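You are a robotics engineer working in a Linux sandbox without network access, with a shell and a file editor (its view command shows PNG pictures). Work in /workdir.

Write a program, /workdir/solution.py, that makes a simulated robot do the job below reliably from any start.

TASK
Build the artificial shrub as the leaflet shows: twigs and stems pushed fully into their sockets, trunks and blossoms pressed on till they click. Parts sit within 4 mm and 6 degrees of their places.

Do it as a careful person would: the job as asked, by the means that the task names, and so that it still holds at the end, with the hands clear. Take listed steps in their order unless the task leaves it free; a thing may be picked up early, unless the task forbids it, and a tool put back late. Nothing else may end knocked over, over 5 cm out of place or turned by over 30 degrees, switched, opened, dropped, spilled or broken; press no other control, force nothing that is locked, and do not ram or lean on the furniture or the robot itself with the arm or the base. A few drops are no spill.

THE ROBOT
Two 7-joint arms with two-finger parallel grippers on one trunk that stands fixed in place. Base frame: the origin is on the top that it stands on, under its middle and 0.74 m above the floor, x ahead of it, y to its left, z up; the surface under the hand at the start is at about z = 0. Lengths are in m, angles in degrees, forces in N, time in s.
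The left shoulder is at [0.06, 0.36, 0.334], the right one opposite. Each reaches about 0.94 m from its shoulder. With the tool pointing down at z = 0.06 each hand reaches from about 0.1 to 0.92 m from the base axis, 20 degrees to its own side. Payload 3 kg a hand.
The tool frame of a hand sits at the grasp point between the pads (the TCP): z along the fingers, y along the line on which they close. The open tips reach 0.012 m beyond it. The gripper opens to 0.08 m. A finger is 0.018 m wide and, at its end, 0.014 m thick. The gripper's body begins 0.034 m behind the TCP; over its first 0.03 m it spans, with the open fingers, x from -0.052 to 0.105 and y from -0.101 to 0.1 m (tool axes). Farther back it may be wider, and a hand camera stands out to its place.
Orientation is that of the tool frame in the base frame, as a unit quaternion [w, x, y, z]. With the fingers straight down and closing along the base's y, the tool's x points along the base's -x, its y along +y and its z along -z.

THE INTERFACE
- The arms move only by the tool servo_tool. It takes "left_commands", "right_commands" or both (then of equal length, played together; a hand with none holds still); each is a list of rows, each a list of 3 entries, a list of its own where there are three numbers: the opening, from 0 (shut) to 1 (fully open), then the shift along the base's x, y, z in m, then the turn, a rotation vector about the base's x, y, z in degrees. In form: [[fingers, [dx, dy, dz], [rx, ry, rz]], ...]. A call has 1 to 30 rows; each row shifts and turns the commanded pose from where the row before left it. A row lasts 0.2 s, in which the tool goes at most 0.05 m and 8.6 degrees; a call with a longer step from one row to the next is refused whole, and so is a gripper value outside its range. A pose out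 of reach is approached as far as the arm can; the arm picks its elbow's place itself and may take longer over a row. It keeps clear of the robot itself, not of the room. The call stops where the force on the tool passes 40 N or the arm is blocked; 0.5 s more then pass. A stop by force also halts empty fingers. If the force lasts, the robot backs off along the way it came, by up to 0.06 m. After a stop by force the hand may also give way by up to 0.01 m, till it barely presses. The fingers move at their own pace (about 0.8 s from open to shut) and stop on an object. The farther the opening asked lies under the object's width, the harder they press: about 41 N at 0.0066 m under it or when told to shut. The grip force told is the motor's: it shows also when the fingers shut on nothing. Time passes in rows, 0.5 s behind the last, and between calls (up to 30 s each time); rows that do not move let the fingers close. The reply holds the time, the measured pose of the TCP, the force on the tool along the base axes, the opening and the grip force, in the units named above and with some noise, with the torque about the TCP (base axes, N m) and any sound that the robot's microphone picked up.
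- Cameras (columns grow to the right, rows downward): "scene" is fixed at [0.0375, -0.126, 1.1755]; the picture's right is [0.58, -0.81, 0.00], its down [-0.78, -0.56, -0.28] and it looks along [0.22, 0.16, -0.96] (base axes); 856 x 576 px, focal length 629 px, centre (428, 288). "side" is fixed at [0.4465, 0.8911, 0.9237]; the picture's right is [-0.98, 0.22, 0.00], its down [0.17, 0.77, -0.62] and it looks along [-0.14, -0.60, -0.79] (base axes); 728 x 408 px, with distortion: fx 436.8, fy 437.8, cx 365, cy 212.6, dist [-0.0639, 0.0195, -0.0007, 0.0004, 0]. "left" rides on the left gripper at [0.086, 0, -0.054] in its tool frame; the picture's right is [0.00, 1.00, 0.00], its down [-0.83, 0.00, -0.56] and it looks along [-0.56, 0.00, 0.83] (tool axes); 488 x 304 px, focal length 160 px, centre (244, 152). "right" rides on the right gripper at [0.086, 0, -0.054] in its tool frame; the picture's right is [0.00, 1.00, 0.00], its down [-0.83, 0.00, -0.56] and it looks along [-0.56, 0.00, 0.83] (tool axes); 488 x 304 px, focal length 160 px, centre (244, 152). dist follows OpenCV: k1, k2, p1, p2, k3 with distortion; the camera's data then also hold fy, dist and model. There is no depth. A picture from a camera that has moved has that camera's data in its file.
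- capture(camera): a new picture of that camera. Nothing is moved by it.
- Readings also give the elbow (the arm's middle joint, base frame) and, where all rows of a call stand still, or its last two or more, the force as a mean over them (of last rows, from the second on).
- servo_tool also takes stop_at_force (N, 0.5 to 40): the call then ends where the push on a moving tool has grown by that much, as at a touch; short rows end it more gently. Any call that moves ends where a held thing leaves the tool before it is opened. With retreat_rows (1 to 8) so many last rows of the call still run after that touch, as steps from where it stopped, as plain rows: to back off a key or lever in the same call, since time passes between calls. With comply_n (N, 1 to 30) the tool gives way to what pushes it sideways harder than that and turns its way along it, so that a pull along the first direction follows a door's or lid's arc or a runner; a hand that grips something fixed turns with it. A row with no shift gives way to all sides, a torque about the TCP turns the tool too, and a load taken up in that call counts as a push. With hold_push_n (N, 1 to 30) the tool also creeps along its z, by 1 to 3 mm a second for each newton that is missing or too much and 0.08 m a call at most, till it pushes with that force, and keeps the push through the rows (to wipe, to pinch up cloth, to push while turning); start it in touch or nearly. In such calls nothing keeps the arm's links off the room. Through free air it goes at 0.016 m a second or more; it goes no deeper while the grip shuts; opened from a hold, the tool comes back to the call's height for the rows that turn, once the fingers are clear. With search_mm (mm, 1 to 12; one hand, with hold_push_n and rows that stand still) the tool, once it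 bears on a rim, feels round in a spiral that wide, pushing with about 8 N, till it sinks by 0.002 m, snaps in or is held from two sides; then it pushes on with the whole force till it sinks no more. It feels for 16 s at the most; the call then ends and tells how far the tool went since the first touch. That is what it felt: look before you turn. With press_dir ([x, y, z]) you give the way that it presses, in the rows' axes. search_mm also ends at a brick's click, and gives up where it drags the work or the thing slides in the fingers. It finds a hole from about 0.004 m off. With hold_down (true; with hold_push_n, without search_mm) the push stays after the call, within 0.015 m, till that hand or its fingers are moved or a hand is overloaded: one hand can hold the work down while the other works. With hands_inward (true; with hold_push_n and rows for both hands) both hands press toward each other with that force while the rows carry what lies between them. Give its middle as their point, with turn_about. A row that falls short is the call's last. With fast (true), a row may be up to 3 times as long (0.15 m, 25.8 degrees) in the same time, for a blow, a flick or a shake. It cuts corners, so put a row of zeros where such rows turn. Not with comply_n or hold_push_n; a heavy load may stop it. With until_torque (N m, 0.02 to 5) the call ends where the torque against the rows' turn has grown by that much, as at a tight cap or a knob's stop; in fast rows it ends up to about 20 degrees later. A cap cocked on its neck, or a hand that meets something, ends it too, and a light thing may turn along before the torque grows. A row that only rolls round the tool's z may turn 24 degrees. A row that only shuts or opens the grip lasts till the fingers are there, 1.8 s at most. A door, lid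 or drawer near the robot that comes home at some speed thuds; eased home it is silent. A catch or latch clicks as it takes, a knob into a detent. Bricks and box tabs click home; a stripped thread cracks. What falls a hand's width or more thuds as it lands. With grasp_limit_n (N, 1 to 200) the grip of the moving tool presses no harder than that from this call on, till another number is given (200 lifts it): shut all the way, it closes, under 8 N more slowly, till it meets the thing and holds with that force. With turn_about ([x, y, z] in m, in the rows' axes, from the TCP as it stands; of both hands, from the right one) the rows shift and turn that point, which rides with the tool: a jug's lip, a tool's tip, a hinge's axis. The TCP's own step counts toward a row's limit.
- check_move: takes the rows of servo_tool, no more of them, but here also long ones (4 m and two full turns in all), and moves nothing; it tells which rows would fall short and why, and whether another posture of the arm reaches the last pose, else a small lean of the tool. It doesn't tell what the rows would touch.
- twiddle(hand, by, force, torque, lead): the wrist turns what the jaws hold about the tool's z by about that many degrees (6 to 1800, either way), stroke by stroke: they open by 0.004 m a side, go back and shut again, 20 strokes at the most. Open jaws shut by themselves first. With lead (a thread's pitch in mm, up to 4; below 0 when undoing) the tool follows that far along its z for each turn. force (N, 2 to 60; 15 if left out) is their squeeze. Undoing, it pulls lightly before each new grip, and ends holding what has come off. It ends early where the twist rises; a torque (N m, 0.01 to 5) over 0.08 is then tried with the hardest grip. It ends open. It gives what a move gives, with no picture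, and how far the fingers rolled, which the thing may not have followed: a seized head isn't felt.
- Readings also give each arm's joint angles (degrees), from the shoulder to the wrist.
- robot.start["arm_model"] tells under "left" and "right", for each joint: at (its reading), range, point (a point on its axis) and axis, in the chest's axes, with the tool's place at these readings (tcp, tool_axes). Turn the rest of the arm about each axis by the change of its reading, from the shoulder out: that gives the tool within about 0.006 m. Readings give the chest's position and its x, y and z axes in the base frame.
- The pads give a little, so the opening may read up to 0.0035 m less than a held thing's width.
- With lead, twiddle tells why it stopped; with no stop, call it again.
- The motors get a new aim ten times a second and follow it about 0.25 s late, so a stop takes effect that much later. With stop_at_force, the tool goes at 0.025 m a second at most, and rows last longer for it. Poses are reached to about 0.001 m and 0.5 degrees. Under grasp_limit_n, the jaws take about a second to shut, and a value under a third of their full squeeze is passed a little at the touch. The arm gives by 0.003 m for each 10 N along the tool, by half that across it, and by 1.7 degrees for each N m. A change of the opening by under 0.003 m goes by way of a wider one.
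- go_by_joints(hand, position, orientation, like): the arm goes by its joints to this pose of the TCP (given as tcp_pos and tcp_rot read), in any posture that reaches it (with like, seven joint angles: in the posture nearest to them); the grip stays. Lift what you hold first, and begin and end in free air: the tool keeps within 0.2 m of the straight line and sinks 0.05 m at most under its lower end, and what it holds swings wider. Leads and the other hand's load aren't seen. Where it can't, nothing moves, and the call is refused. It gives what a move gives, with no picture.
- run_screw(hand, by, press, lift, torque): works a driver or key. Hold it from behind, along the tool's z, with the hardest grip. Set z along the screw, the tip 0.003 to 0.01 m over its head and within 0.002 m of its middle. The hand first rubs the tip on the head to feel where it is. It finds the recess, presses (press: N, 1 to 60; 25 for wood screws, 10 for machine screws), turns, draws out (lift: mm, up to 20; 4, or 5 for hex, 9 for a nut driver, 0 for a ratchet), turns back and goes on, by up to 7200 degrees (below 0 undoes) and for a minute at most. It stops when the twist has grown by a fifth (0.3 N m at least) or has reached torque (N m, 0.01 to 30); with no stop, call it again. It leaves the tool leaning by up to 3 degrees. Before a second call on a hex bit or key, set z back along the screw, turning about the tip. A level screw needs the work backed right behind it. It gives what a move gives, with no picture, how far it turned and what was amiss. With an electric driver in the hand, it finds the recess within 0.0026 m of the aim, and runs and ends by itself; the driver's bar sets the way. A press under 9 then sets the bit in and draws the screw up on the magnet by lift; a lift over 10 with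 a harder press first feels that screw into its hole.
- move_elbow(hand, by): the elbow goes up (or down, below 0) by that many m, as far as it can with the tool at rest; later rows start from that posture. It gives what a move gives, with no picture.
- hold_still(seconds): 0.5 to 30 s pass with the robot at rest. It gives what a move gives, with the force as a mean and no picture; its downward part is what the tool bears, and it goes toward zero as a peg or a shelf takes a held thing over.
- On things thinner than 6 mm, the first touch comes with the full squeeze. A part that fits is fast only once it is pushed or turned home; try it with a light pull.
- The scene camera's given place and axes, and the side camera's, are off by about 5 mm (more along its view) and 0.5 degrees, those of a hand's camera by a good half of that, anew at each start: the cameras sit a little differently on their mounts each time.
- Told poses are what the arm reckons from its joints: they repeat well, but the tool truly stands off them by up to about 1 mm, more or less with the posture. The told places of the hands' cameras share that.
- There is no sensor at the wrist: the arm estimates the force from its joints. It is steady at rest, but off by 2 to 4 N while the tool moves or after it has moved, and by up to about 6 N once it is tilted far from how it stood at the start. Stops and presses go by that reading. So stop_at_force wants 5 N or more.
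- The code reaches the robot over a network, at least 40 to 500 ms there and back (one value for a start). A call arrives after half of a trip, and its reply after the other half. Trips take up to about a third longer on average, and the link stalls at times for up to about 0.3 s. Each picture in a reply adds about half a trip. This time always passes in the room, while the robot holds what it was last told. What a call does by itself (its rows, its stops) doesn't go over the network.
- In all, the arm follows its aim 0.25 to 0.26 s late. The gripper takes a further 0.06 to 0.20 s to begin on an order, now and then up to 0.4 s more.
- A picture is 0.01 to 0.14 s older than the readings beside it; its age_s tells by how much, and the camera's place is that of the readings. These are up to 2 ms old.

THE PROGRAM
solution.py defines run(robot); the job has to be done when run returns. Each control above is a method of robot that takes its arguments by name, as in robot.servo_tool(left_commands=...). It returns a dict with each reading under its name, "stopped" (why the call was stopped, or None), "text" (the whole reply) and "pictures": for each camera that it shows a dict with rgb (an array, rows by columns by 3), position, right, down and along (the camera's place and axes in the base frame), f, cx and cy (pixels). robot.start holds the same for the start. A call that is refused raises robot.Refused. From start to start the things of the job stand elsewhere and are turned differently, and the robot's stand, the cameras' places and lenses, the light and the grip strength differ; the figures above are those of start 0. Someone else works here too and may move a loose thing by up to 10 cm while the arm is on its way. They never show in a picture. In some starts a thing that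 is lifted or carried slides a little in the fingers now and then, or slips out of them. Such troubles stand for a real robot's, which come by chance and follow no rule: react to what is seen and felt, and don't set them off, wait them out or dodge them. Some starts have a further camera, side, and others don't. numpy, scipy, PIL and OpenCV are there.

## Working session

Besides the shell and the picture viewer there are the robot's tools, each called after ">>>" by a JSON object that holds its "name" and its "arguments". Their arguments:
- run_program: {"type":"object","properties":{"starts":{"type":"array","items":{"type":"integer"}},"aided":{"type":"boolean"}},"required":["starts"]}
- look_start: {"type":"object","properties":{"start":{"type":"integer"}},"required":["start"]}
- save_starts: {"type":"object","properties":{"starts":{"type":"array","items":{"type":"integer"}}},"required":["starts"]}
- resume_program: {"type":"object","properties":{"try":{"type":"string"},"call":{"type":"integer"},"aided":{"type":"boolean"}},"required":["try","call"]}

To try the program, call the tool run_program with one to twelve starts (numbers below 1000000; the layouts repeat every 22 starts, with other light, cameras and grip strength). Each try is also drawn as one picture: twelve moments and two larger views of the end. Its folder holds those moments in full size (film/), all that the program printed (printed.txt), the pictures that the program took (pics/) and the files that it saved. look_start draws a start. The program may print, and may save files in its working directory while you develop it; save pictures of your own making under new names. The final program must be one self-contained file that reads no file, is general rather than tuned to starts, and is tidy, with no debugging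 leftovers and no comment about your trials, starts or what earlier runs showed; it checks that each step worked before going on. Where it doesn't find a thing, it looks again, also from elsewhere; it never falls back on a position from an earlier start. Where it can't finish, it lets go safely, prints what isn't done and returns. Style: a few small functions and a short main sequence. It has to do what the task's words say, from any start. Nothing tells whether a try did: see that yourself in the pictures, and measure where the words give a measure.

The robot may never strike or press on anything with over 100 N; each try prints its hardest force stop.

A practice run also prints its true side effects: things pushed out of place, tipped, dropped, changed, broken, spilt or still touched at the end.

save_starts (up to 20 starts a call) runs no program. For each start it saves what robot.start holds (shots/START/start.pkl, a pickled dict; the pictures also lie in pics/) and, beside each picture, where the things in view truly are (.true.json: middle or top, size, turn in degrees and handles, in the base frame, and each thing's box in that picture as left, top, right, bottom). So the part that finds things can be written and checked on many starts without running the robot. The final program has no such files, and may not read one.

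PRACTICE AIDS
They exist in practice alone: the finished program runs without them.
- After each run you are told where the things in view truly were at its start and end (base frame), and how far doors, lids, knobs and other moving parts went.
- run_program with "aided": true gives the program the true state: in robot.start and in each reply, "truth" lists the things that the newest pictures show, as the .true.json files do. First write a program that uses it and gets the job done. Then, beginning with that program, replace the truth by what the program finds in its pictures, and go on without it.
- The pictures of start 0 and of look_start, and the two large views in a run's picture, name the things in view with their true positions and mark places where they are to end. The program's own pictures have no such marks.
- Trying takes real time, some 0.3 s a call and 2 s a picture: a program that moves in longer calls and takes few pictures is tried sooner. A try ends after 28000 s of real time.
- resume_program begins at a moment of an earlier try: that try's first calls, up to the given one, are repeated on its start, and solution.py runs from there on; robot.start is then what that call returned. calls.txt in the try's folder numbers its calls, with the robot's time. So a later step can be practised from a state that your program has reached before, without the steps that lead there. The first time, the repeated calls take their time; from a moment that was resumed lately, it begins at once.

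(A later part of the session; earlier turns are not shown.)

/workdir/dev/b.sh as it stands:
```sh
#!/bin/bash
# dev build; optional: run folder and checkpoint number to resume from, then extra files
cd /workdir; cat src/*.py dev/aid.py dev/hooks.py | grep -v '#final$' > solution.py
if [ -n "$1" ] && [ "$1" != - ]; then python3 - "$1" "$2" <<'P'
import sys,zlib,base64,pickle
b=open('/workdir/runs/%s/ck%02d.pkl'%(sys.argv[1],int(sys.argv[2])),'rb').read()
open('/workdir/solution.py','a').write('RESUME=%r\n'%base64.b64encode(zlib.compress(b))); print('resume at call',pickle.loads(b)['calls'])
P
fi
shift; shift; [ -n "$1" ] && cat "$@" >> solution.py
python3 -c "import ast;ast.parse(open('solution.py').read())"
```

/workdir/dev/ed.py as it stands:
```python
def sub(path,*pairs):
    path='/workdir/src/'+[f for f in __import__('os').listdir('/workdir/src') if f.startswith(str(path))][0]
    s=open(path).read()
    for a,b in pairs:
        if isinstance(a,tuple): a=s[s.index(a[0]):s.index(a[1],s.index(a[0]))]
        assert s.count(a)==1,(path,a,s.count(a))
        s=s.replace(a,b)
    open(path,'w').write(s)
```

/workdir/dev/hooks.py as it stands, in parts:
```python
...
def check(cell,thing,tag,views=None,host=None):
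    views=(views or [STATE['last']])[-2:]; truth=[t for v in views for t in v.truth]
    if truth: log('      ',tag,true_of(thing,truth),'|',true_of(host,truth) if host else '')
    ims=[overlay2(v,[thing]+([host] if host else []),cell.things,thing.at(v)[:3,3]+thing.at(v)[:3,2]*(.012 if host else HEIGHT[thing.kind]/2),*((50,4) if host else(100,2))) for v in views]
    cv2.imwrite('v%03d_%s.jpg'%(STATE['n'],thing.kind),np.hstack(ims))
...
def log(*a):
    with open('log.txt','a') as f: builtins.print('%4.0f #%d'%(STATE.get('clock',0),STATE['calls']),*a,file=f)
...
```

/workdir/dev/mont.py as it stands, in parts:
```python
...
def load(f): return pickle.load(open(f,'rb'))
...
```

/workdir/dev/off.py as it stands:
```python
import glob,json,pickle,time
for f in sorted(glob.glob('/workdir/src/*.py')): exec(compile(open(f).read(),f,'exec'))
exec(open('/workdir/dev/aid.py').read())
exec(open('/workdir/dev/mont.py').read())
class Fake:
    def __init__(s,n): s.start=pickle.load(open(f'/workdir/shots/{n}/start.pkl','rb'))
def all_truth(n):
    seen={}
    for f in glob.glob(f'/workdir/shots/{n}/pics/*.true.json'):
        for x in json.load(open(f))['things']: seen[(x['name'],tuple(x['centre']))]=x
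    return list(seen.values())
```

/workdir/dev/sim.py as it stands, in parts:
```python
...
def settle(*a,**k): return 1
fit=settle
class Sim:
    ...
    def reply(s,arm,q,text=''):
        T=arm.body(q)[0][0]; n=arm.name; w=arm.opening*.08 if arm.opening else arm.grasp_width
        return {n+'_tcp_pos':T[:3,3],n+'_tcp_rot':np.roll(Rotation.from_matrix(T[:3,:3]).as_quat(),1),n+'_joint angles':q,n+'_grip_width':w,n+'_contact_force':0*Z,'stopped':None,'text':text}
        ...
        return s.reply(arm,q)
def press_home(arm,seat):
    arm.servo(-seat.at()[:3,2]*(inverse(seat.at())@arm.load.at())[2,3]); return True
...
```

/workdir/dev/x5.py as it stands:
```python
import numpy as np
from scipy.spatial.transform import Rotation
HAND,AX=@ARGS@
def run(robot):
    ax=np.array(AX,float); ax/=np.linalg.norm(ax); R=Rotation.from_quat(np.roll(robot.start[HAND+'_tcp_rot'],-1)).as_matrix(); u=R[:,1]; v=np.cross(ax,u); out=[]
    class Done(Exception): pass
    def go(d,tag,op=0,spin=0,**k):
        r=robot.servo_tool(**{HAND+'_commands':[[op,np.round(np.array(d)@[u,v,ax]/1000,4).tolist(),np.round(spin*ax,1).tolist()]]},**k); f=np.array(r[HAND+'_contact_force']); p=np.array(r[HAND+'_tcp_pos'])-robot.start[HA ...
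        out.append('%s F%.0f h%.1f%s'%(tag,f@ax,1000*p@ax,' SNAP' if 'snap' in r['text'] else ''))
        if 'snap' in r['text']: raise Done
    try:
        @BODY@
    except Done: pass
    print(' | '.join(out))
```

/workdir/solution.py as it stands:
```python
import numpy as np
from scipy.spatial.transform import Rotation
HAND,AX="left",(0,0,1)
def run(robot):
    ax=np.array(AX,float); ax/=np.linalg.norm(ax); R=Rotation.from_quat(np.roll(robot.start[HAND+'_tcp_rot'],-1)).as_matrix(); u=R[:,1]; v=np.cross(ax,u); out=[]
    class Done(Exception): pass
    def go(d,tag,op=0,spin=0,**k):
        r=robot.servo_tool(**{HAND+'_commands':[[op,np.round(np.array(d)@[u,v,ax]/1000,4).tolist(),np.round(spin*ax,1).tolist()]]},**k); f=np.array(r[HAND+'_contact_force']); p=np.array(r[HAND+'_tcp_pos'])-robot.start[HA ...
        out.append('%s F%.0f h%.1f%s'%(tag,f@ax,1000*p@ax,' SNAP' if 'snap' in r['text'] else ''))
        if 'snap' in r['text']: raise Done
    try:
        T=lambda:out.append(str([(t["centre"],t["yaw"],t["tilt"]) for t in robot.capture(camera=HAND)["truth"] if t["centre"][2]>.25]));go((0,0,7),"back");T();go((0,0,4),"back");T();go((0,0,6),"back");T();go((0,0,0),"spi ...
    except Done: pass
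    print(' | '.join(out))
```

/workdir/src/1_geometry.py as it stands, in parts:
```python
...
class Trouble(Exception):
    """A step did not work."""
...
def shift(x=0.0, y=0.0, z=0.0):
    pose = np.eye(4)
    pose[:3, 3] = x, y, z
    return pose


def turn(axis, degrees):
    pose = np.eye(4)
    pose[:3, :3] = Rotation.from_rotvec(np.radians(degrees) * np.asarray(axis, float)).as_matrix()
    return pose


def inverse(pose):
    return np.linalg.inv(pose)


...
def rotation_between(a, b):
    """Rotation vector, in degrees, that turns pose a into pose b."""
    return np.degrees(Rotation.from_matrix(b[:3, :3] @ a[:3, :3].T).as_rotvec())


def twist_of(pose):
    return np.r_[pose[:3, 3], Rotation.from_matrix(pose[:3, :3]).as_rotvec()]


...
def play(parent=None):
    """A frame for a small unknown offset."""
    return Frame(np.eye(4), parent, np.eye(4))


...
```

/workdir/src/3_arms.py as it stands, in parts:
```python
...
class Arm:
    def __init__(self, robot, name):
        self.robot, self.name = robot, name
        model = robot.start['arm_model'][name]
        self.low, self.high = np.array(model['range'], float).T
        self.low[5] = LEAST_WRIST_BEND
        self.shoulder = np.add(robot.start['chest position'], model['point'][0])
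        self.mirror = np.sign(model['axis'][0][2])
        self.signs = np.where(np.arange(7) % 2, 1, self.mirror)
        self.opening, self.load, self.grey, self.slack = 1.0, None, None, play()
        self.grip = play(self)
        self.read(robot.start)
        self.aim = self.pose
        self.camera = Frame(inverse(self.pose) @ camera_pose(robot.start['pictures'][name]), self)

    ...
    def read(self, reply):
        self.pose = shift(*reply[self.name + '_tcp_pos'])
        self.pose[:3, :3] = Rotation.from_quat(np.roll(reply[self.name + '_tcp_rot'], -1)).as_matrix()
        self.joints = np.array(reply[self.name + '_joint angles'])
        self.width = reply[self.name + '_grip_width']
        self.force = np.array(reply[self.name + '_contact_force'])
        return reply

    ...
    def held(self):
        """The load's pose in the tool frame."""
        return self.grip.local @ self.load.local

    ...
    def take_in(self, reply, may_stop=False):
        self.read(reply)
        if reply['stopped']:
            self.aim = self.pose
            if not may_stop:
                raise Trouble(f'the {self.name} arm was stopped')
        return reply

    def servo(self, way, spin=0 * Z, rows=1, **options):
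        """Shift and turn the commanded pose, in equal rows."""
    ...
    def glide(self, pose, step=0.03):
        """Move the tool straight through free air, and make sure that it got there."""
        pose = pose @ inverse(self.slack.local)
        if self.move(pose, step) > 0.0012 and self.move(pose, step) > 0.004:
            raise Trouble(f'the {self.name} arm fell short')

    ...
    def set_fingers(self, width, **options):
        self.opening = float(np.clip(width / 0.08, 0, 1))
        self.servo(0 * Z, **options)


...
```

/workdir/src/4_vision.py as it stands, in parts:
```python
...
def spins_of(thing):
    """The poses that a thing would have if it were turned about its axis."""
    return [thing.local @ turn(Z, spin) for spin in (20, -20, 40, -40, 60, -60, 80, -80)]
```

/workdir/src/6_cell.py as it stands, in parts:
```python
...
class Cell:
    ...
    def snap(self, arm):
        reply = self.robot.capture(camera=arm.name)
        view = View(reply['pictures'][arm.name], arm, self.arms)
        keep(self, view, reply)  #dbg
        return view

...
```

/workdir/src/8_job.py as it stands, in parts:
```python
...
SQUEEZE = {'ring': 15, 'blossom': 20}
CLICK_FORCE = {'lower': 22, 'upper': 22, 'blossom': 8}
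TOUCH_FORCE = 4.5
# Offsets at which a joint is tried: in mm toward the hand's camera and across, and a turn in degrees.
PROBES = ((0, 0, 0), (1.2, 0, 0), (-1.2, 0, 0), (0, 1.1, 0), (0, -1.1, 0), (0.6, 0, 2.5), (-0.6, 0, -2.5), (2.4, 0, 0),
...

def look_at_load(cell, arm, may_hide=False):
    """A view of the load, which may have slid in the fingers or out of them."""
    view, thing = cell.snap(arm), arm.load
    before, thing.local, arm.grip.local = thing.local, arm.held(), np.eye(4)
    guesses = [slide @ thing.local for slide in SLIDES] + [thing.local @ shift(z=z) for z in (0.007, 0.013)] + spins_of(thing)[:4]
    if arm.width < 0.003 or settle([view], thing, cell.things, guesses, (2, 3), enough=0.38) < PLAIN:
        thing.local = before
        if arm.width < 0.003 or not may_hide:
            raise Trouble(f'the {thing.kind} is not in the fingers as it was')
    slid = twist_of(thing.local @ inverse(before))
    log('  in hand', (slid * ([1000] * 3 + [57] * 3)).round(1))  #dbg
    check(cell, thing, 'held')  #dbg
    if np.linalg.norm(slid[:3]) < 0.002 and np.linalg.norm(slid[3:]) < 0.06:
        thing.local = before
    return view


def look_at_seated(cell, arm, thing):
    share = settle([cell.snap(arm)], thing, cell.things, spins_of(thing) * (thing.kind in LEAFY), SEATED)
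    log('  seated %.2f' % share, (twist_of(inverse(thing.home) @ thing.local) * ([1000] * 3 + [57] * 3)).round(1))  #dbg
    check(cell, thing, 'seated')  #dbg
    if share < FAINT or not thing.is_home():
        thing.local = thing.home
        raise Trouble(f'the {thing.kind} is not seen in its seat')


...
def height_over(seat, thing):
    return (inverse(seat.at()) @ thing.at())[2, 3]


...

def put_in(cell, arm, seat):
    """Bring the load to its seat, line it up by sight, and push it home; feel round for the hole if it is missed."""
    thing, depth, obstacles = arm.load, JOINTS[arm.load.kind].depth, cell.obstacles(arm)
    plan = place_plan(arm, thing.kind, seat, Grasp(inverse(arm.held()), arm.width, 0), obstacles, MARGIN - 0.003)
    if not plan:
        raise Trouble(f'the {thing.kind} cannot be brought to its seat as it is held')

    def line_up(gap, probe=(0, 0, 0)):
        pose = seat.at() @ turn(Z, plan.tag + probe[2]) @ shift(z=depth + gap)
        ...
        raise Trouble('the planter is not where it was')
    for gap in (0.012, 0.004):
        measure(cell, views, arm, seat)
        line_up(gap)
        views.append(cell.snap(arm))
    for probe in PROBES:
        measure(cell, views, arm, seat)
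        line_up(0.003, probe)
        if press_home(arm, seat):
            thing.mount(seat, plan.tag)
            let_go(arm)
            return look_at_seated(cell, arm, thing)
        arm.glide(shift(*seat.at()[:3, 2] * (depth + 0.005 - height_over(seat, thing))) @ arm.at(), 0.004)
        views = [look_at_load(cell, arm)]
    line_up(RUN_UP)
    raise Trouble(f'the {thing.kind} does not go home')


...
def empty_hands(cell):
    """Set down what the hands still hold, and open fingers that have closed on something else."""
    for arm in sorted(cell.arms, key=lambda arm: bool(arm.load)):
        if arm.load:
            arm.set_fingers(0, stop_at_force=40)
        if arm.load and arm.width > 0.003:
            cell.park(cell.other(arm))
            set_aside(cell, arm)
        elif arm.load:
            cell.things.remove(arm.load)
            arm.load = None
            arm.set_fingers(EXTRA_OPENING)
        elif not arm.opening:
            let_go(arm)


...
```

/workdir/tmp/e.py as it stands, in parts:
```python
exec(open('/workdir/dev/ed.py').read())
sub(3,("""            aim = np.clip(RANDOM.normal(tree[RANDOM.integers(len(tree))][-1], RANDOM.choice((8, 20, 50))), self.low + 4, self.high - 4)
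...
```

View /workdir/tmp/a.png

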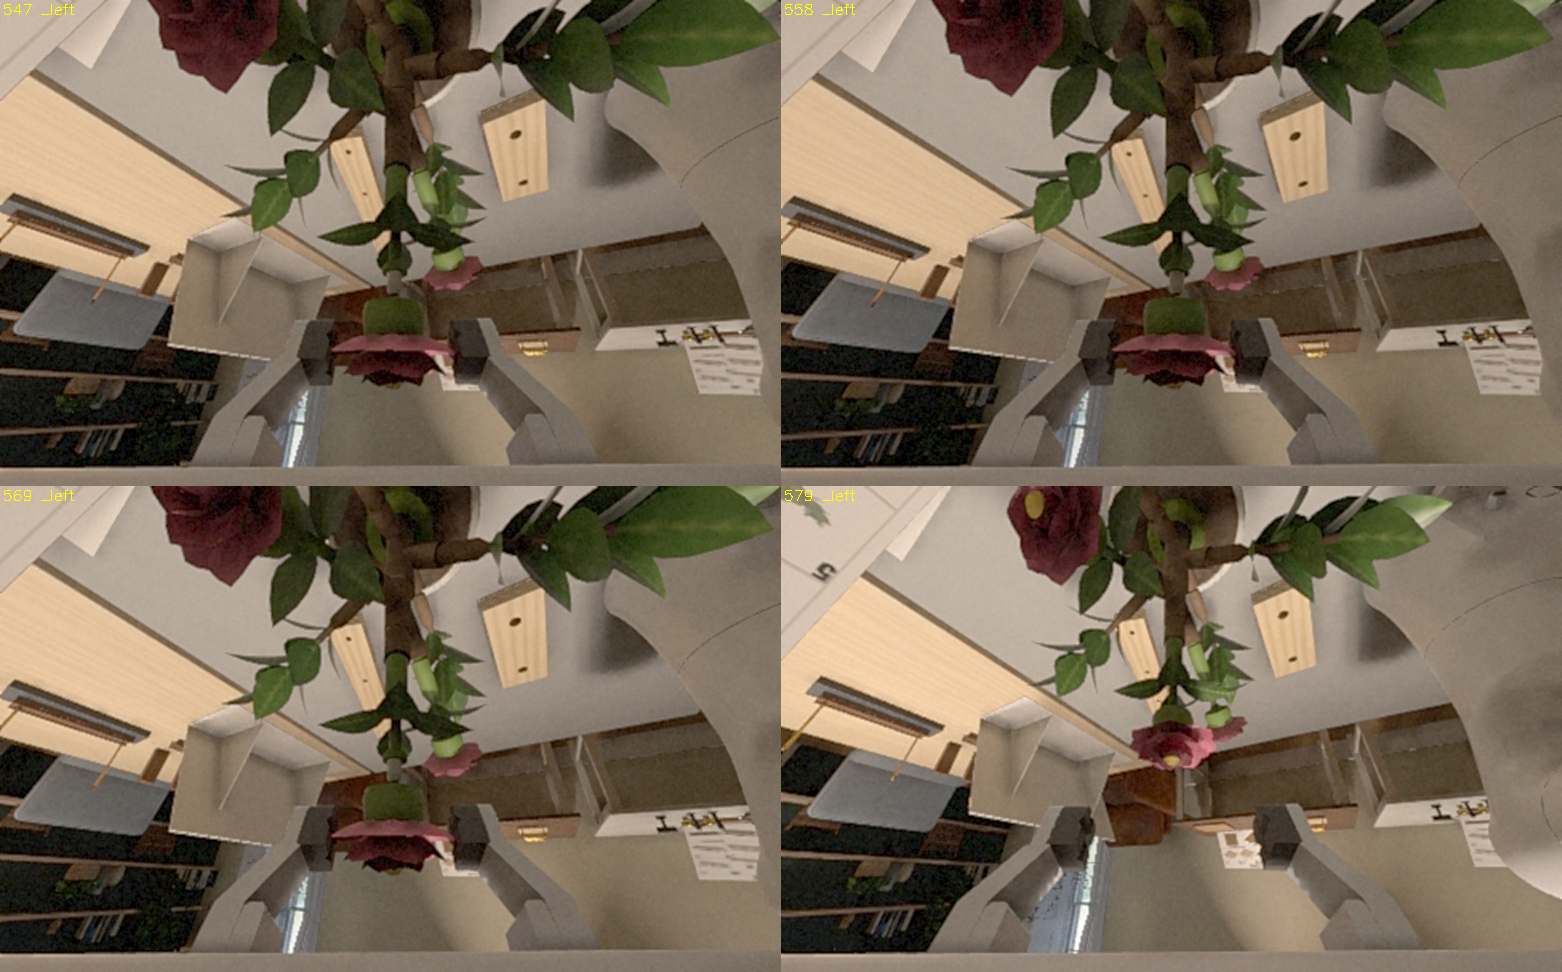

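```bash
cd /workdir; sed 's/@ARGS@/"right",(0,0,1)/; s/@BODY@/go((0,0,0),"wait"); [go((0,0,-1),"push") for _ in range(5)]/' dev/x5.py > solution.py
```

```text
(no output)
```

>>> {"name": "resume_program", "arguments": {"try": "057_start91", "call": 139}}

```text
start 91: the program ran to its end; ended at 237 s after 6 calls; force stops 0; side effects: fc trunk is still touched; picture: runs/070_start91/film.png
truly, at the start (base frame, m): green moss ring middle [0.275, -0.426, 0.008], turned 79.0 degrees; leafy twig middle [0.377, 0.462, 0.076], turned -50.0 degrees; leafy twig middle [0.352, 0.246, 0.086], turned -51.0 degrees; leafy twig middle [0.462, 0.122, 0.076], turned -90.0 degrees; leafy twig middle [0.144, 0.024, 0.076], turned 60.0 degrees; flower stem middle [0.267, -0.255, 0.045], turned 129.0 degrees; flower stem middle [0.073, -0.206, 0.045], turned -151.0 degrees; flower stem middle [0.368, -0.452, 0.045], turned 173.0 degrees; long lower trunk middle [0.073, 0.218, 0.053], turned -115.0 degrees; short upper trunk middle [0.44, -0.012, 0.04], turned 26.0 degrees; pink camellia blossom middle [0.464, -0.127, 0.015], turned -38.0 degrees; pink camellia blossom middle [0.175, -0.142, 0.015], turned 171.0 degrees; pink camellia blossom middle [0.197, -0.532, 0.015], turned 74.0 degrees; leaflet middle [0.599, -0.411, 0.133], turned -98.0 degrees; weighted white planter middle [0.32, -0.05, 0.04], turned -90.0 degrees; stem block middle [0.386, -0.32, 0.013], turned -104.0 degrees
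truly, at the end (base frame, m): green moss ring middle [0.319, -0.051, 0.074], turned 156.0 degrees; leafy twig middle [0.377, 0.462, 0.076], turned -50.0 degrees; leafy twig middle [0.352, 0.246, 0.086], turned -51.0 degrees; leafy twig middle [0.462, 0.122, 0.076], turned -90.0 degrees; leafy twig middle [0.144, 0.024, 0.076], turned 60.0 degrees; flower stem middle [0.267, -0.255, 0.045], turned 129.0 degrees; flower stem middle [0.073, -0.206, 0.045], turned -151.0 degrees; flower stem middle [0.368, -0.452, 0.045], turned 173.0 degrees; long lower trunk middle [0.32, -0.05, 0.125], turned 90.0 degrees; short upper trunk middle [0.44, -0.012, 0.04], turned 26.0 degrees; pink camellia blossom middle [0.464, -0.127, 0.015], turned -38.0 degrees; pink camellia blossom middle [0.175, -0.142, 0.015], turned 171.0 degrees; pink camellia blossom middle [0.197, -0.532, 0.015], turned 74.0 degrees; weighted white planter middle [0.32, -0.05, 0.04], turned -90.0 degrees; trunk block middle [0.24, 0.18, 0.015], turned -90.0 degrees; twig block middle [0.348, 0.2, 0.013], turned -96.0 degrees
wait F-2 h-0.4 | push F-2 h-2.6 | push F-1 h-3.6 | push F-2 h-4.6 | push F-1 h-5.6 | push F-1 h-6.4
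```

```bash
cd /workdir && sed 's/@ARGS@/"right",(0,0,1)/; s/@BODY@/go((0,0,0),"wait"); [go(d,str(d[:2])) for d in ((0,.8,0),(0,-1.6,0),(.8,.8,0),(-1.6,0,0),(.8,0,0))]; [go((0,0,0),"spin",spin=s) for s in (2,-4,2)]/' dev/x5.py > solution.py
```

```text
(no output)
```

>>> {"name": "resume_program", "arguments": {"try": "057_start91", "call": 139}}

```text
start 91: the program ran to its end; ended at 240 s after 9 calls; force stops 0; side effects: fc trunk is still touched; picture: runs/071_start91/film.png
truly, at the start (base frame, m): green moss ring middle [0.275, -0.426, 0.008], turned 79.0 degrees; leafy twig middle [0.377, 0.462, 0.076], turned -50.0 degrees; leafy twig middle [0.352, 0.246, 0.086], turned -51.0 degrees; leafy twig middle [0.462, 0.122, 0.076], turned -90.0 degrees; leafy twig middle [0.144, 0.024, 0.076], turned 60.0 degrees; flower stem middle [0.267, -0.255, 0.045], turned 129.0 degrees; flower stem middle [0.073, -0.206, 0.045], turned -151.0 degrees; flower stem middle [0.368, -0.452, 0.045], turned 173.0 degrees; long lower trunk middle [0.073, 0.218, 0.053], turned -115.0 degrees; short upper trunk middle [0.44, -0.012, 0.04], turned 26.0 degrees; pink camellia blossom middle [0.464, -0.127, 0.015], turned -38.0 degrees; pink camellia blossom middle [0.175, -0.142, 0.015], turned 171.0 degrees; pink camellia blossom middle [0.197, -0.532, 0.015], turned 74.0 degrees; leaflet middle [0.599, -0.411, 0.133], turned -98.0 degrees; weighted white planter middle [0.32, -0.05, 0.04], turned -90.0 degrees; stem block middle [0.386, -0.32, 0.013], turned -104.0 degrees
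truly, at the end (base frame, m): green moss ring middle [0.319, -0.051, 0.074], turned 156.0 degrees; leafy twig middle [0.377, 0.462, 0.076], turned -50.0 degrees; leafy twig middle [0.352, 0.246, 0.086], turned -51.0 degrees; leafy twig middle [0.462, 0.122, 0.076], turned -90.0 degrees; leafy twig middle [0.144, 0.024, 0.076], turned 60.0 degrees; flower stem middle [0.267, -0.255, 0.045], turned 129.0 degrees; flower stem middle [0.073, -0.206, 0.045], turned -151.0 degrees; flower stem middle [0.368, -0.452, 0.045], turned 173.0 degrees; long lower trunk middle [0.32, -0.05, 0.13], turned 90.0 degrees; short upper trunk middle [0.44, -0.012, 0.04], turned 26.0 degrees; pink camellia blossom middle [0.464, -0.127, 0.015], turned -38.0 degrees; pink camellia blossom middle [0.175, -0.142, 0.015], turned 171.0 degrees; pink camellia blossom middle [0.197, -0.532, 0.015], turned 74.0 degrees; weighted white planter middle [0.32, -0.05, 0.04], turned -90.0 degrees; trunk block middle [0.24, 0.18, 0.015], turned -90.0 degrees; twig block middle [0.348, 0.2, 0.013], turned -96.0 degrees
wait F-2 h-0.4 | (0, 0.8) F-2 h-1.2 | (0, -1.6) F0 h-1.2 | (0.8, 0.8) F-0 h-1.5 | (-1.6, 0) F-0 h-0.6 | (0.8, 0) F-1 h-0.7 | spin F-1 h-1.0 | spin F0 h-1.7 | spin F0 h-2.1
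```

```bash
cd /workdir && python3 - <<'E'
exec(open('/workdir/dev/ed.py').read())
sub(3,("self.opening, self.load, self.grey, self.slack = 1.0, None, None, play()","self.opening, self.load, self.grey, self.slack, self.clicked = 1.0, None, None, play(), False"),
("""        self.read(reply)
        if reply['stopped']:""","""        self.read(reply)
        self.clicked |= 'snap' in reply['text']
        if reply['stopped']:"""),
("""        self.servo(0 * Z, **options)""","""        return self.servo(0 * Z, **options)"""))
sub(8,
("""CLICK_FORCE = {'lower': 22, 'upper': 22, 'blossom': 8}
TOUCH_FORCE = 4.5
""","""# The hardest push on a part on its way in, and at its seat.
PUSH = {'ring': (4.5, 4.5), 'lower': (10, 22), 'twig': (4.5, 4.5), 'upper': (10, 22), 'stem': (4.5, 4.5), 'blossom': (4.5, 8)}
CLICKING = 'lower', 'upper', 'blossom'
"""),
(("def look_at_load","def look_at_seated"),'''def look_at_load(cell, arm, may_hide=False):
    """A view of the load, which may have slid in the fingers or out of them."""
    view, thing = cell.snap(arm), arm.load
    before, thing.local, arm.grip.local = thing.local, arm.held(), np.eye(4)
    guesses = [slide @ thing.local for slide in SLIDES] + [thing.local @ shift(z=z) for z in (0.007, 0.013)]
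    unmoved = fit([view], [thing], cell.things, {thing: IN_HAND}, (3, 2), with_slack=False)
    share = settle([view], thing, cell.things, guesses + spins_of(thing)[:4], (2, 3), enough=0.38)
    log('  in hand', (twist_of(thing.local @ inverse(before)) * ([1000] * 3 + [57] * 3)).round(1), '%.2f -> %.2f' % (unmoved, share))  #dbg
    check(cell, thing, 'held')  #dbg
    if share < max(unmoved + 0.1, PLAIN):
        thing.local = before
    if arm.width < 0.003 or max(unmoved, share) < PLAIN and not may_hide:
        raise Trouble(f'the {thing.kind} is not in the fingers as it was')
    return view


'''),
("spins_of(thing) * (thing.kind in LEAFY), SEATED)","spins_of(thing), SEATED)"),
(("def press_home","def put_in"),'''def rock(arm, inward):
    """Rock the load about its lower end, under a light push, till it clicks."""
    arm.servo(inward * 0.0012 - arm.lag())
    start, foot, side = arm.aim, shift(*arm.load.at()[:3, 3]), arm.pose[:3, 1]
    for degrees, axis in itertools.product((2, -2, 4, -4, 0), (side, np.cross(side, inward))):
        pose = foot @ turn(axis, degrees) @ inverse(foot) @ start
        if not arm.clicked:
            arm.servo((pose - arm.aim)[:3, 3], rotation_between(arm.aim, pose), rows=2)
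            log('    rocked', degrees, arm.force)  #dbg


def press_home(arm, seat):
    """Push the load along its seat's axis, step by step. Tells whether it went all the way, and clicked if it should."""
    kind, inward, force_before, arm.clicked = arm.load.kind, -seat.at()[:3, 2], arm.force, False
    told = height_over(seat, arm.load) - arm.lag() @ inward
    for goal in np.r_[JOINTS[kind].depth - 0.001:0.004:-0.002, 0.003:-0.012:-0.0015]:
        arm.servo(inward * (told - goal), rows=int((told - goal) / 0.0025) + 1)
        told, height = goal, height_over(seat, arm.load)
        is_stopped = max((force_before - arm.force) @ inward, STIFFNESS * arm.lag() @ inward) > PUSH[kind][int(height < 0.004)]
        log('    push to %.1f F %.1f lag %.1f' % (height * 1000, (force_before - arm.force) @ inward, 1000 * arm.lag() @ inward))  #dbg
        if arm.clicked or is_stopped or height < -0.004:
            break
    log('  ended at %.1f' % (height * 1000), arm.clicked or is_stopped)  #dbg
    if kind == 'blossom' and height < 0.004 and not arm.clicked:
        rock(arm, inward)
    return arm.clicked if kind in CLICKING else is_stopped and abs(height) < 0.004


def draw_back(arm, seat):
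    """Draw the load out of its seat. If it clicks in just then, it is pushed back; tells whether that was so."""
    pressed, way = arm.at(), JOINTS[arm.load.kind].depth + 0.005 - height_over(seat, arm.load)
    arm.glide(shift(*seat.at()[:3, 2] * way) @ pressed, 0.004)
    if arm.clicked:
        arm.glide(pressed, 0.004)
    return arm.clicked


'''),
("        if press_home(arm, seat):\n","        if press_home(arm, seat) or draw_back(arm, seat):\n"),
("        arm.glide(shift(*seat.at()[:3, 2] * (depth + 0.005 - height_over(seat, thing))) @ arm.at(), 0.004)\n",""),
("""        if arm.load:
            arm.set_fingers(0, stop_at_force=40)
""","""        if arm.load and arm.set_fingers(0, stop_at_force=40)['stopped']:
            arm.set_fingers(0, stop_at_force=40)
"""))
sub(4,('''    """The poses that a thing would have if it were turned about its axis."""
    return [thing.local @ turn(Z, spin) for spin in (20, -20, 40, -40, 60, -60, 80, -80)]''',
'''    """The poses that a twig or stem would have if it were turned about its axis."""
    return [thing.local @ turn(Z, spin) for spin in (20, -20, 40, -40, 60, -60, 80, -80) if thing.kind in LEAFY]'''))
sub(6,("spins_of(thing) * (thing.kind in LEAFY), SEATED)","spins_of(thing), SEATED)"))
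E
grep -n 'CLICK_FORCE\|TOUCH_FORCE' src/* dev/sim.py dev/hooks.py dev/off.py; cat dev/sim.py | head -70
```

```text
# kinematic stand-in: python3 dev/sim.py [-v] [-r seed] layouts...
exec(open('/workdir/dev/off.py').read())
import sys,traceback
L=load('/workdir/dev/layouts.pkl'); LOG=[]; VERB='-v' in sys.argv
def log(*a):
    LOG.append(a)
    if VERB and not str(a[0]).startswith(('    push','  measured','  in hand','  seated','  shrub','  ended','  width')): print('%4.0f'%(time.time()-T0),*a,flush=True)
def check(*a,**k): pass
checkpoint=check
def settle(*a,**k): return 1
fit=settle
class Sim:
    Refused=KeyError
    def __init__(s,n): s.start=Fake(n).start; s.hops=0; s.worst=1; s.path=0
    def reply(s,arm,q,text=''):
        T=arm.body(q)[0][0]; n=arm.name; w=arm.opening*.08 if arm.opening else arm.grasp_width
        return {n+'_tcp_pos':T[:3,3],n+'_tcp_rot':np.roll(Rotation.from_matrix(T[:3,:3]).as_quat(),1),n+'_joint angles':q,n+'_grip_width':w,n+'_contact_force':0*Z,'stopped':None,'text':text}
    def go_by_joints(s,hand,position,orientation,like):
        arm=s.cell.arms[hand=='right']; s.hops+=1; s.path+=joint_distance(arm.joints,np.array(like)); return s.reply(arm,np.array(like))
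    def servo_tool(s,**k):
        arm=s.cell.arms['right_commands' in k]; q=arm.joints.copy()
        for _ in range(25):
            T=arm.body(np.vstack([q,q+np.eye(7)*.1]))[0]; f=lambda a,b:np.r_[(b-a)[:3,3],np.radians(rotation_between(a,b))*.3]
            e=f(T[0],arm.aim)
            if np.abs(e).max()<1e-5: break
            J=np.array([f(T[0],t) for t in T[1:]]).T/.1; d=J.T@np.linalg.solve(J@J.T+1e-8*np.eye(6),e); q=np.clip(q+d*min(1,8/np.abs(d).max()),arm.low-[0,0,0,0,0,35,0],arm.high)
        return s.reply(arm,q)
def press_home(arm,seat):
    arm.servo(-seat.at()[:3,2]*(inverse(seat.at())@arm.load.at())[2,3]); return True
_pick=pick_up
def pick_up(cell,pick): pick.arm.grasp_width=pick.grasp.width; _pick(cell,pick)
Cell.snap=lambda s,a:None
Cell.survey=lambda s:None
LYING=[]
def rests(kind):
    from scipy.spatial import ConvexHull
    h=ConvexHull(CORNERS[kind]); c=CLOUDS[kind].mean(0); out=[]
    for tri,eq in zip(h.points[h.simplices],h.equations):
        p=c-eq[:3]*(c@eq[:3]+eq[3]); w=np.linalg.lstsq(np.vstack([tri.T,np.ones(3)]),np.r_[p,1],rcond=None)[0]
        if w.min()>-.02 and eq[2]>-.95:
            T=np.eye(4); T[:3,:3]=Rotation.align_vectors([-Z],[eq[:3]])[0].as_matrix(); m=carry(T,CORNERS[kind]); out.append(shift(*-carry(T,c)[:2],-m[:,2].min())@T)
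    if kind=='blossom': out+=[shift(z=.028)@DOWN]*len(out)
    return out
def topple(cell,g):
    for kind in LYING:
        t=cell.loose(kind)[g.integers(len(cell.loose(kind)))]; tree=cKDTree(np.vstack([o.cloud() for o in cell.things if o is not t])[:,:2]); R=rests(kind); c=t.local[:2,3]
        for i in range(500):
            p=c+g.normal(0,.03+i/2000,2); t.local=shift(*p)@turn(Z,g.uniform(0,360))@R[g.integers(len(R))]
            if tree.query(t.cloud()[:,:2])[0].min()>.01 and .08<p[0]<.6 and min(np.linalg.norm(p-c) for c in((.04,.36),(.04,-.36),(-.03,0)))>.16: break
def world(n,seed=None):
    r=Sim(n); cell=r.cell=Cell(r); cell.things=[Thing(k,p.copy()) for k,p in L[n]]
    for a in cell.arms: a.joints=PARK.copy(); a.aim=a.pose=a.body(PARK)[0][0]
    cell.things=[t for i,t in enumerate(cell.things) if sum(o.kind==t.kind for o in cell.things[:i])<STOCK[t.kind]]
    p=cell.all('planter')[0]; p.local=shift(*p.local[:2,3])@turn(Z,-90)
    if seed:
        g=np.random.default_rng(seed*100+n)
        for t in cell.loose(*PARTS):
            if abs(t.local[2,3])>.004 or t.local[2,2]<.99: continue
            tree=cKDTree(np.vstack([o.cloud() for o in cell.things if o is not t])[:,:2]); old=t.local
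            for _ in range(50):
                t.local=shift(*g.uniform(-.07,.07,2))@old@turn(Z,g.uniform(0,360)); p=t.local[:2,3]
                if tree.query(t.cloud()[:,:2])[0].min()>.025 and .04<p[0]<.6 and min(np.linalg.norm(p-c) for c in((.04,.36),(.04,-.36),(-.03,0)))>.13: break
            else: t.local=old
    topple(cell,np.random.default_rng((seed or 0)*100+n))
    return cell
def job(n,seed=None):
    global SETBACKS
    SETBACKS=5; cell=world(n,seed); t0=time.time(); LOG.clear(); build(cell)
    try:
        for a in cell.arms: cell.park(a)
```

```bash
cd /workdir && grep -h 'CHECKPOINT' runs/057_start84/log.txt | tail -1; grep -h 'CHECKPOINT' runs/057_start83/log.txt | tail -1; bash dev/b.sh 057_start86 13
```

```text
 723 #507 CHECKPOINT 13 call 507
 870 #524 CHECKPOINT 14 call 524
resume at call 542
```

>>> {"name": "resume_program", "arguments": {"try": "057_start86", "call": 542}}

```text
start 86: the program ran to its end; ended at 897 s after 143 calls; force stops 0; side effects: none; picture: runs/072_start86/film.png
truly, at the start (base frame, m): green moss ring middle [0.142, -0.578, 0.008], turned -39.0 degrees; leafy twig middle [0.345, 0.287, 0.076], turned 62.0 degrees; leafy twig middle [0.597, 0.161, 0.076], turned -141.0 degrees; leafy twig middle [0.407, 0.034, 0.076], turned -9.0 degrees; leafy twig middle [0.14, -0.094, 0.076], turned -100.0 degrees; flower stem middle [0.336, -0.367, 0.045], turned -175.0 degrees; flower stem middle [0.108, -0.215, 0.045], turned 164.0 degrees; flower stem middle [0.392, -0.458, 0.032], turned 149.0 degrees; long lower trunk middle [0.111, 0.187, 0.022], turned -112.0 degrees; short upper trunk middle [0.308, 0.11, 0.04], turned 66.0 degrees; pink camellia blossom middle [0.206, -0.253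, 0.015], turned -11.0 degrees; pink camellia blossom middle [0.281, -0.453, 0.015], turned -123.0 degrees; pink camellia blossom middle [0.356, -0.602, 0.015], turned 5.0 degrees; leaflet middle [0.578, -0.363, 0.133], turned -90.0 degrees; stem block middle [0.4, -0.385, 0.013], turned -73.0 degrees; weighted white planter middle [0.32, -0.15, 0.04], turned -90.0 degrees
truly, at the end (base frame, m): green moss ring middle [0.319, -0.15, 0.074], turned 66.0 degrees; leafy twig middle [0.32, -0.064, 0.136], turned 33.0 degrees; leafy twig middle [0.243, -0.15, 0.179], turned 69.0 degrees; leafy twig middle [0.32, -0.236, 0.136], turned -147.0 degrees; leafy twig middle [0.397, -0.15, 0.179], turned -107.0 degrees; flower stem middle [0.32, -0.15, 0.253], turned -105.0 degrees; flower stem middle [0.32, -0.101, 0.214], turned -173.0 degrees; flower stem middle [0.321, -0.199, 0.214], turned -6.0 degrees; long lower trunk middle [0.32, -0.15, 0.111], turned 90.0 degrees; short upper trunk middle [0.32, -0.15, 0.188], turned 91.0 degrees; pink camellia blossom middle [0.321, -0.238, 0.246], turned 15.0 degrees; pink camellia blossom middle [0.32, -0.15, 0.303], turned -63.0 degrees; pink camellia blossom middle [0.32, -0.062, 0.246], turned 107.0 degrees
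Setback: the blossom is not where it was.
The shrub is built.
```

```bash
cd /workdir && grep -v 'settle\|  seat ' runs/$(ls runs | tail -1)/log.txt | cut -c1-150 | head -70
```

```text
   0 #542 CHECKPOINT 13 call 542
   0 #542 PICK blossom [ 0.281 -0.454 -0.   ] right tilt -15 h 19 cost 1.2 [0.  0.8 0.6]
 722 #546 Setback: the blossom is not where it was.
 769 #585 SURVEY 1 16 views
 769 #585    confirm blossom [0.85]
 769 #585 CHECKPOINT 14 call 585
 769 #585 PICK blossom [ 0.282 -0.362 -0.002] right tilt 30 h 19 cost 1.3 [ 0. -0.  1.]
 792 #594   width 0.0442 F [-2.3  1.   2.2]
 795 #597   in hand [ 2.5  0.1 -3.5 -0.5 -6.2 -1. ] 0.48 -> 0.52
 800 #601   in hand [ 0.6  0.2 -0.3  1.7 -4.9 -1. ] 0.36 -> 0.44
 800 #601   measured 0.53 [-0.4  1.3 38.6] tilt 2.9 grip [ 0.2  0.1  0.2  0.4 -2.7 -0.9]
 802 #603   measured 0.55 [-0.6 -0.5 21.5] tilt 0.8 grip [ 0.2  0.1  0.1  0.7 -3.8 -1.4]
 803 #605   measured 0.57 [ 0.4 -0.3 13.3] tilt 0.3 grip [ 0.2  0.1  0.1  0.7 -4.4 -1.5]
 805 #607     push to 8.0 F 0.3 lag 0.0
 806 #608     push to 5.9 F 0.1 lag -0.1
 806 #609     push to 3.1 F -0.3 lag 0.1
 807 #610     push to 1.6 F -0.6 lag 0.1
 808 #611       reply servo_tool heard: snap
 808 #611     push to 0.6 F 0.5 lag 0.6
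 808 #611   ended at 0.6 True
 810 #614   seated 0.48 [ 0.  -0.  -0.1  1.  -0.8 -3.6]
 810 #614 CHECKPOINT 15 call 614
 810 #614 PICK blossom [ 0.333 -0.729  0.008] right tilt 45 h 19 cost 0.7 [-0.   0.8  0.6]
 823 #623   width 0.0445 F [-0.9  0.9 -1.2]
 826 #626   in hand [ 0.2  0.2 -0.5 -1.3  2.1  0.7] 0.35 -> 0.45
 833 #630   in hand [ 0.3  0.1 -0.5 -1.1  1.   1.4] 0.35 -> 0.42
 833 #630   measured 0.62 [-0.2  0.5 39.2] tilt 1.2 grip [ 0.   0.1 -0.  -0.3 -0.   1.3]
 834 #632   measured 0.64 [-0.4 -0.5 21. ] tilt 0.9 grip [-0.   0.1 -0.1 -0.4  0.8  1.7]
 836 #634   measured 0.63 [-0.  -0.4 13. ] tilt 0.1 grip [-0.   0.1 -0.1 -0.5  1.1  1.8]
 838 #636     push to 7.9 F -0.0 lag -0.1
 839 #637     push to 6.1 F -1.0 lag 0.1
 840 #638     push to 3.4 F -0.6 lag 0.3
 840 #639     push to 1.9 F -1.8 lag 0.3
 841 #640     push to 0.6 F -0.2 lag 0.5
 842 #641       reply servo_tool heard: snap
 842 #641     push to -0.7 F 0.9 lag 0.8
 842 #641   ended at -0.7 True
 845 #644   seated 0.51 [-0.1 -0.1 -0.  -0.1  1.1 -0.1]
 888 #683 SURVEY 2 16 views
 897 #685 The shrub is built.
```

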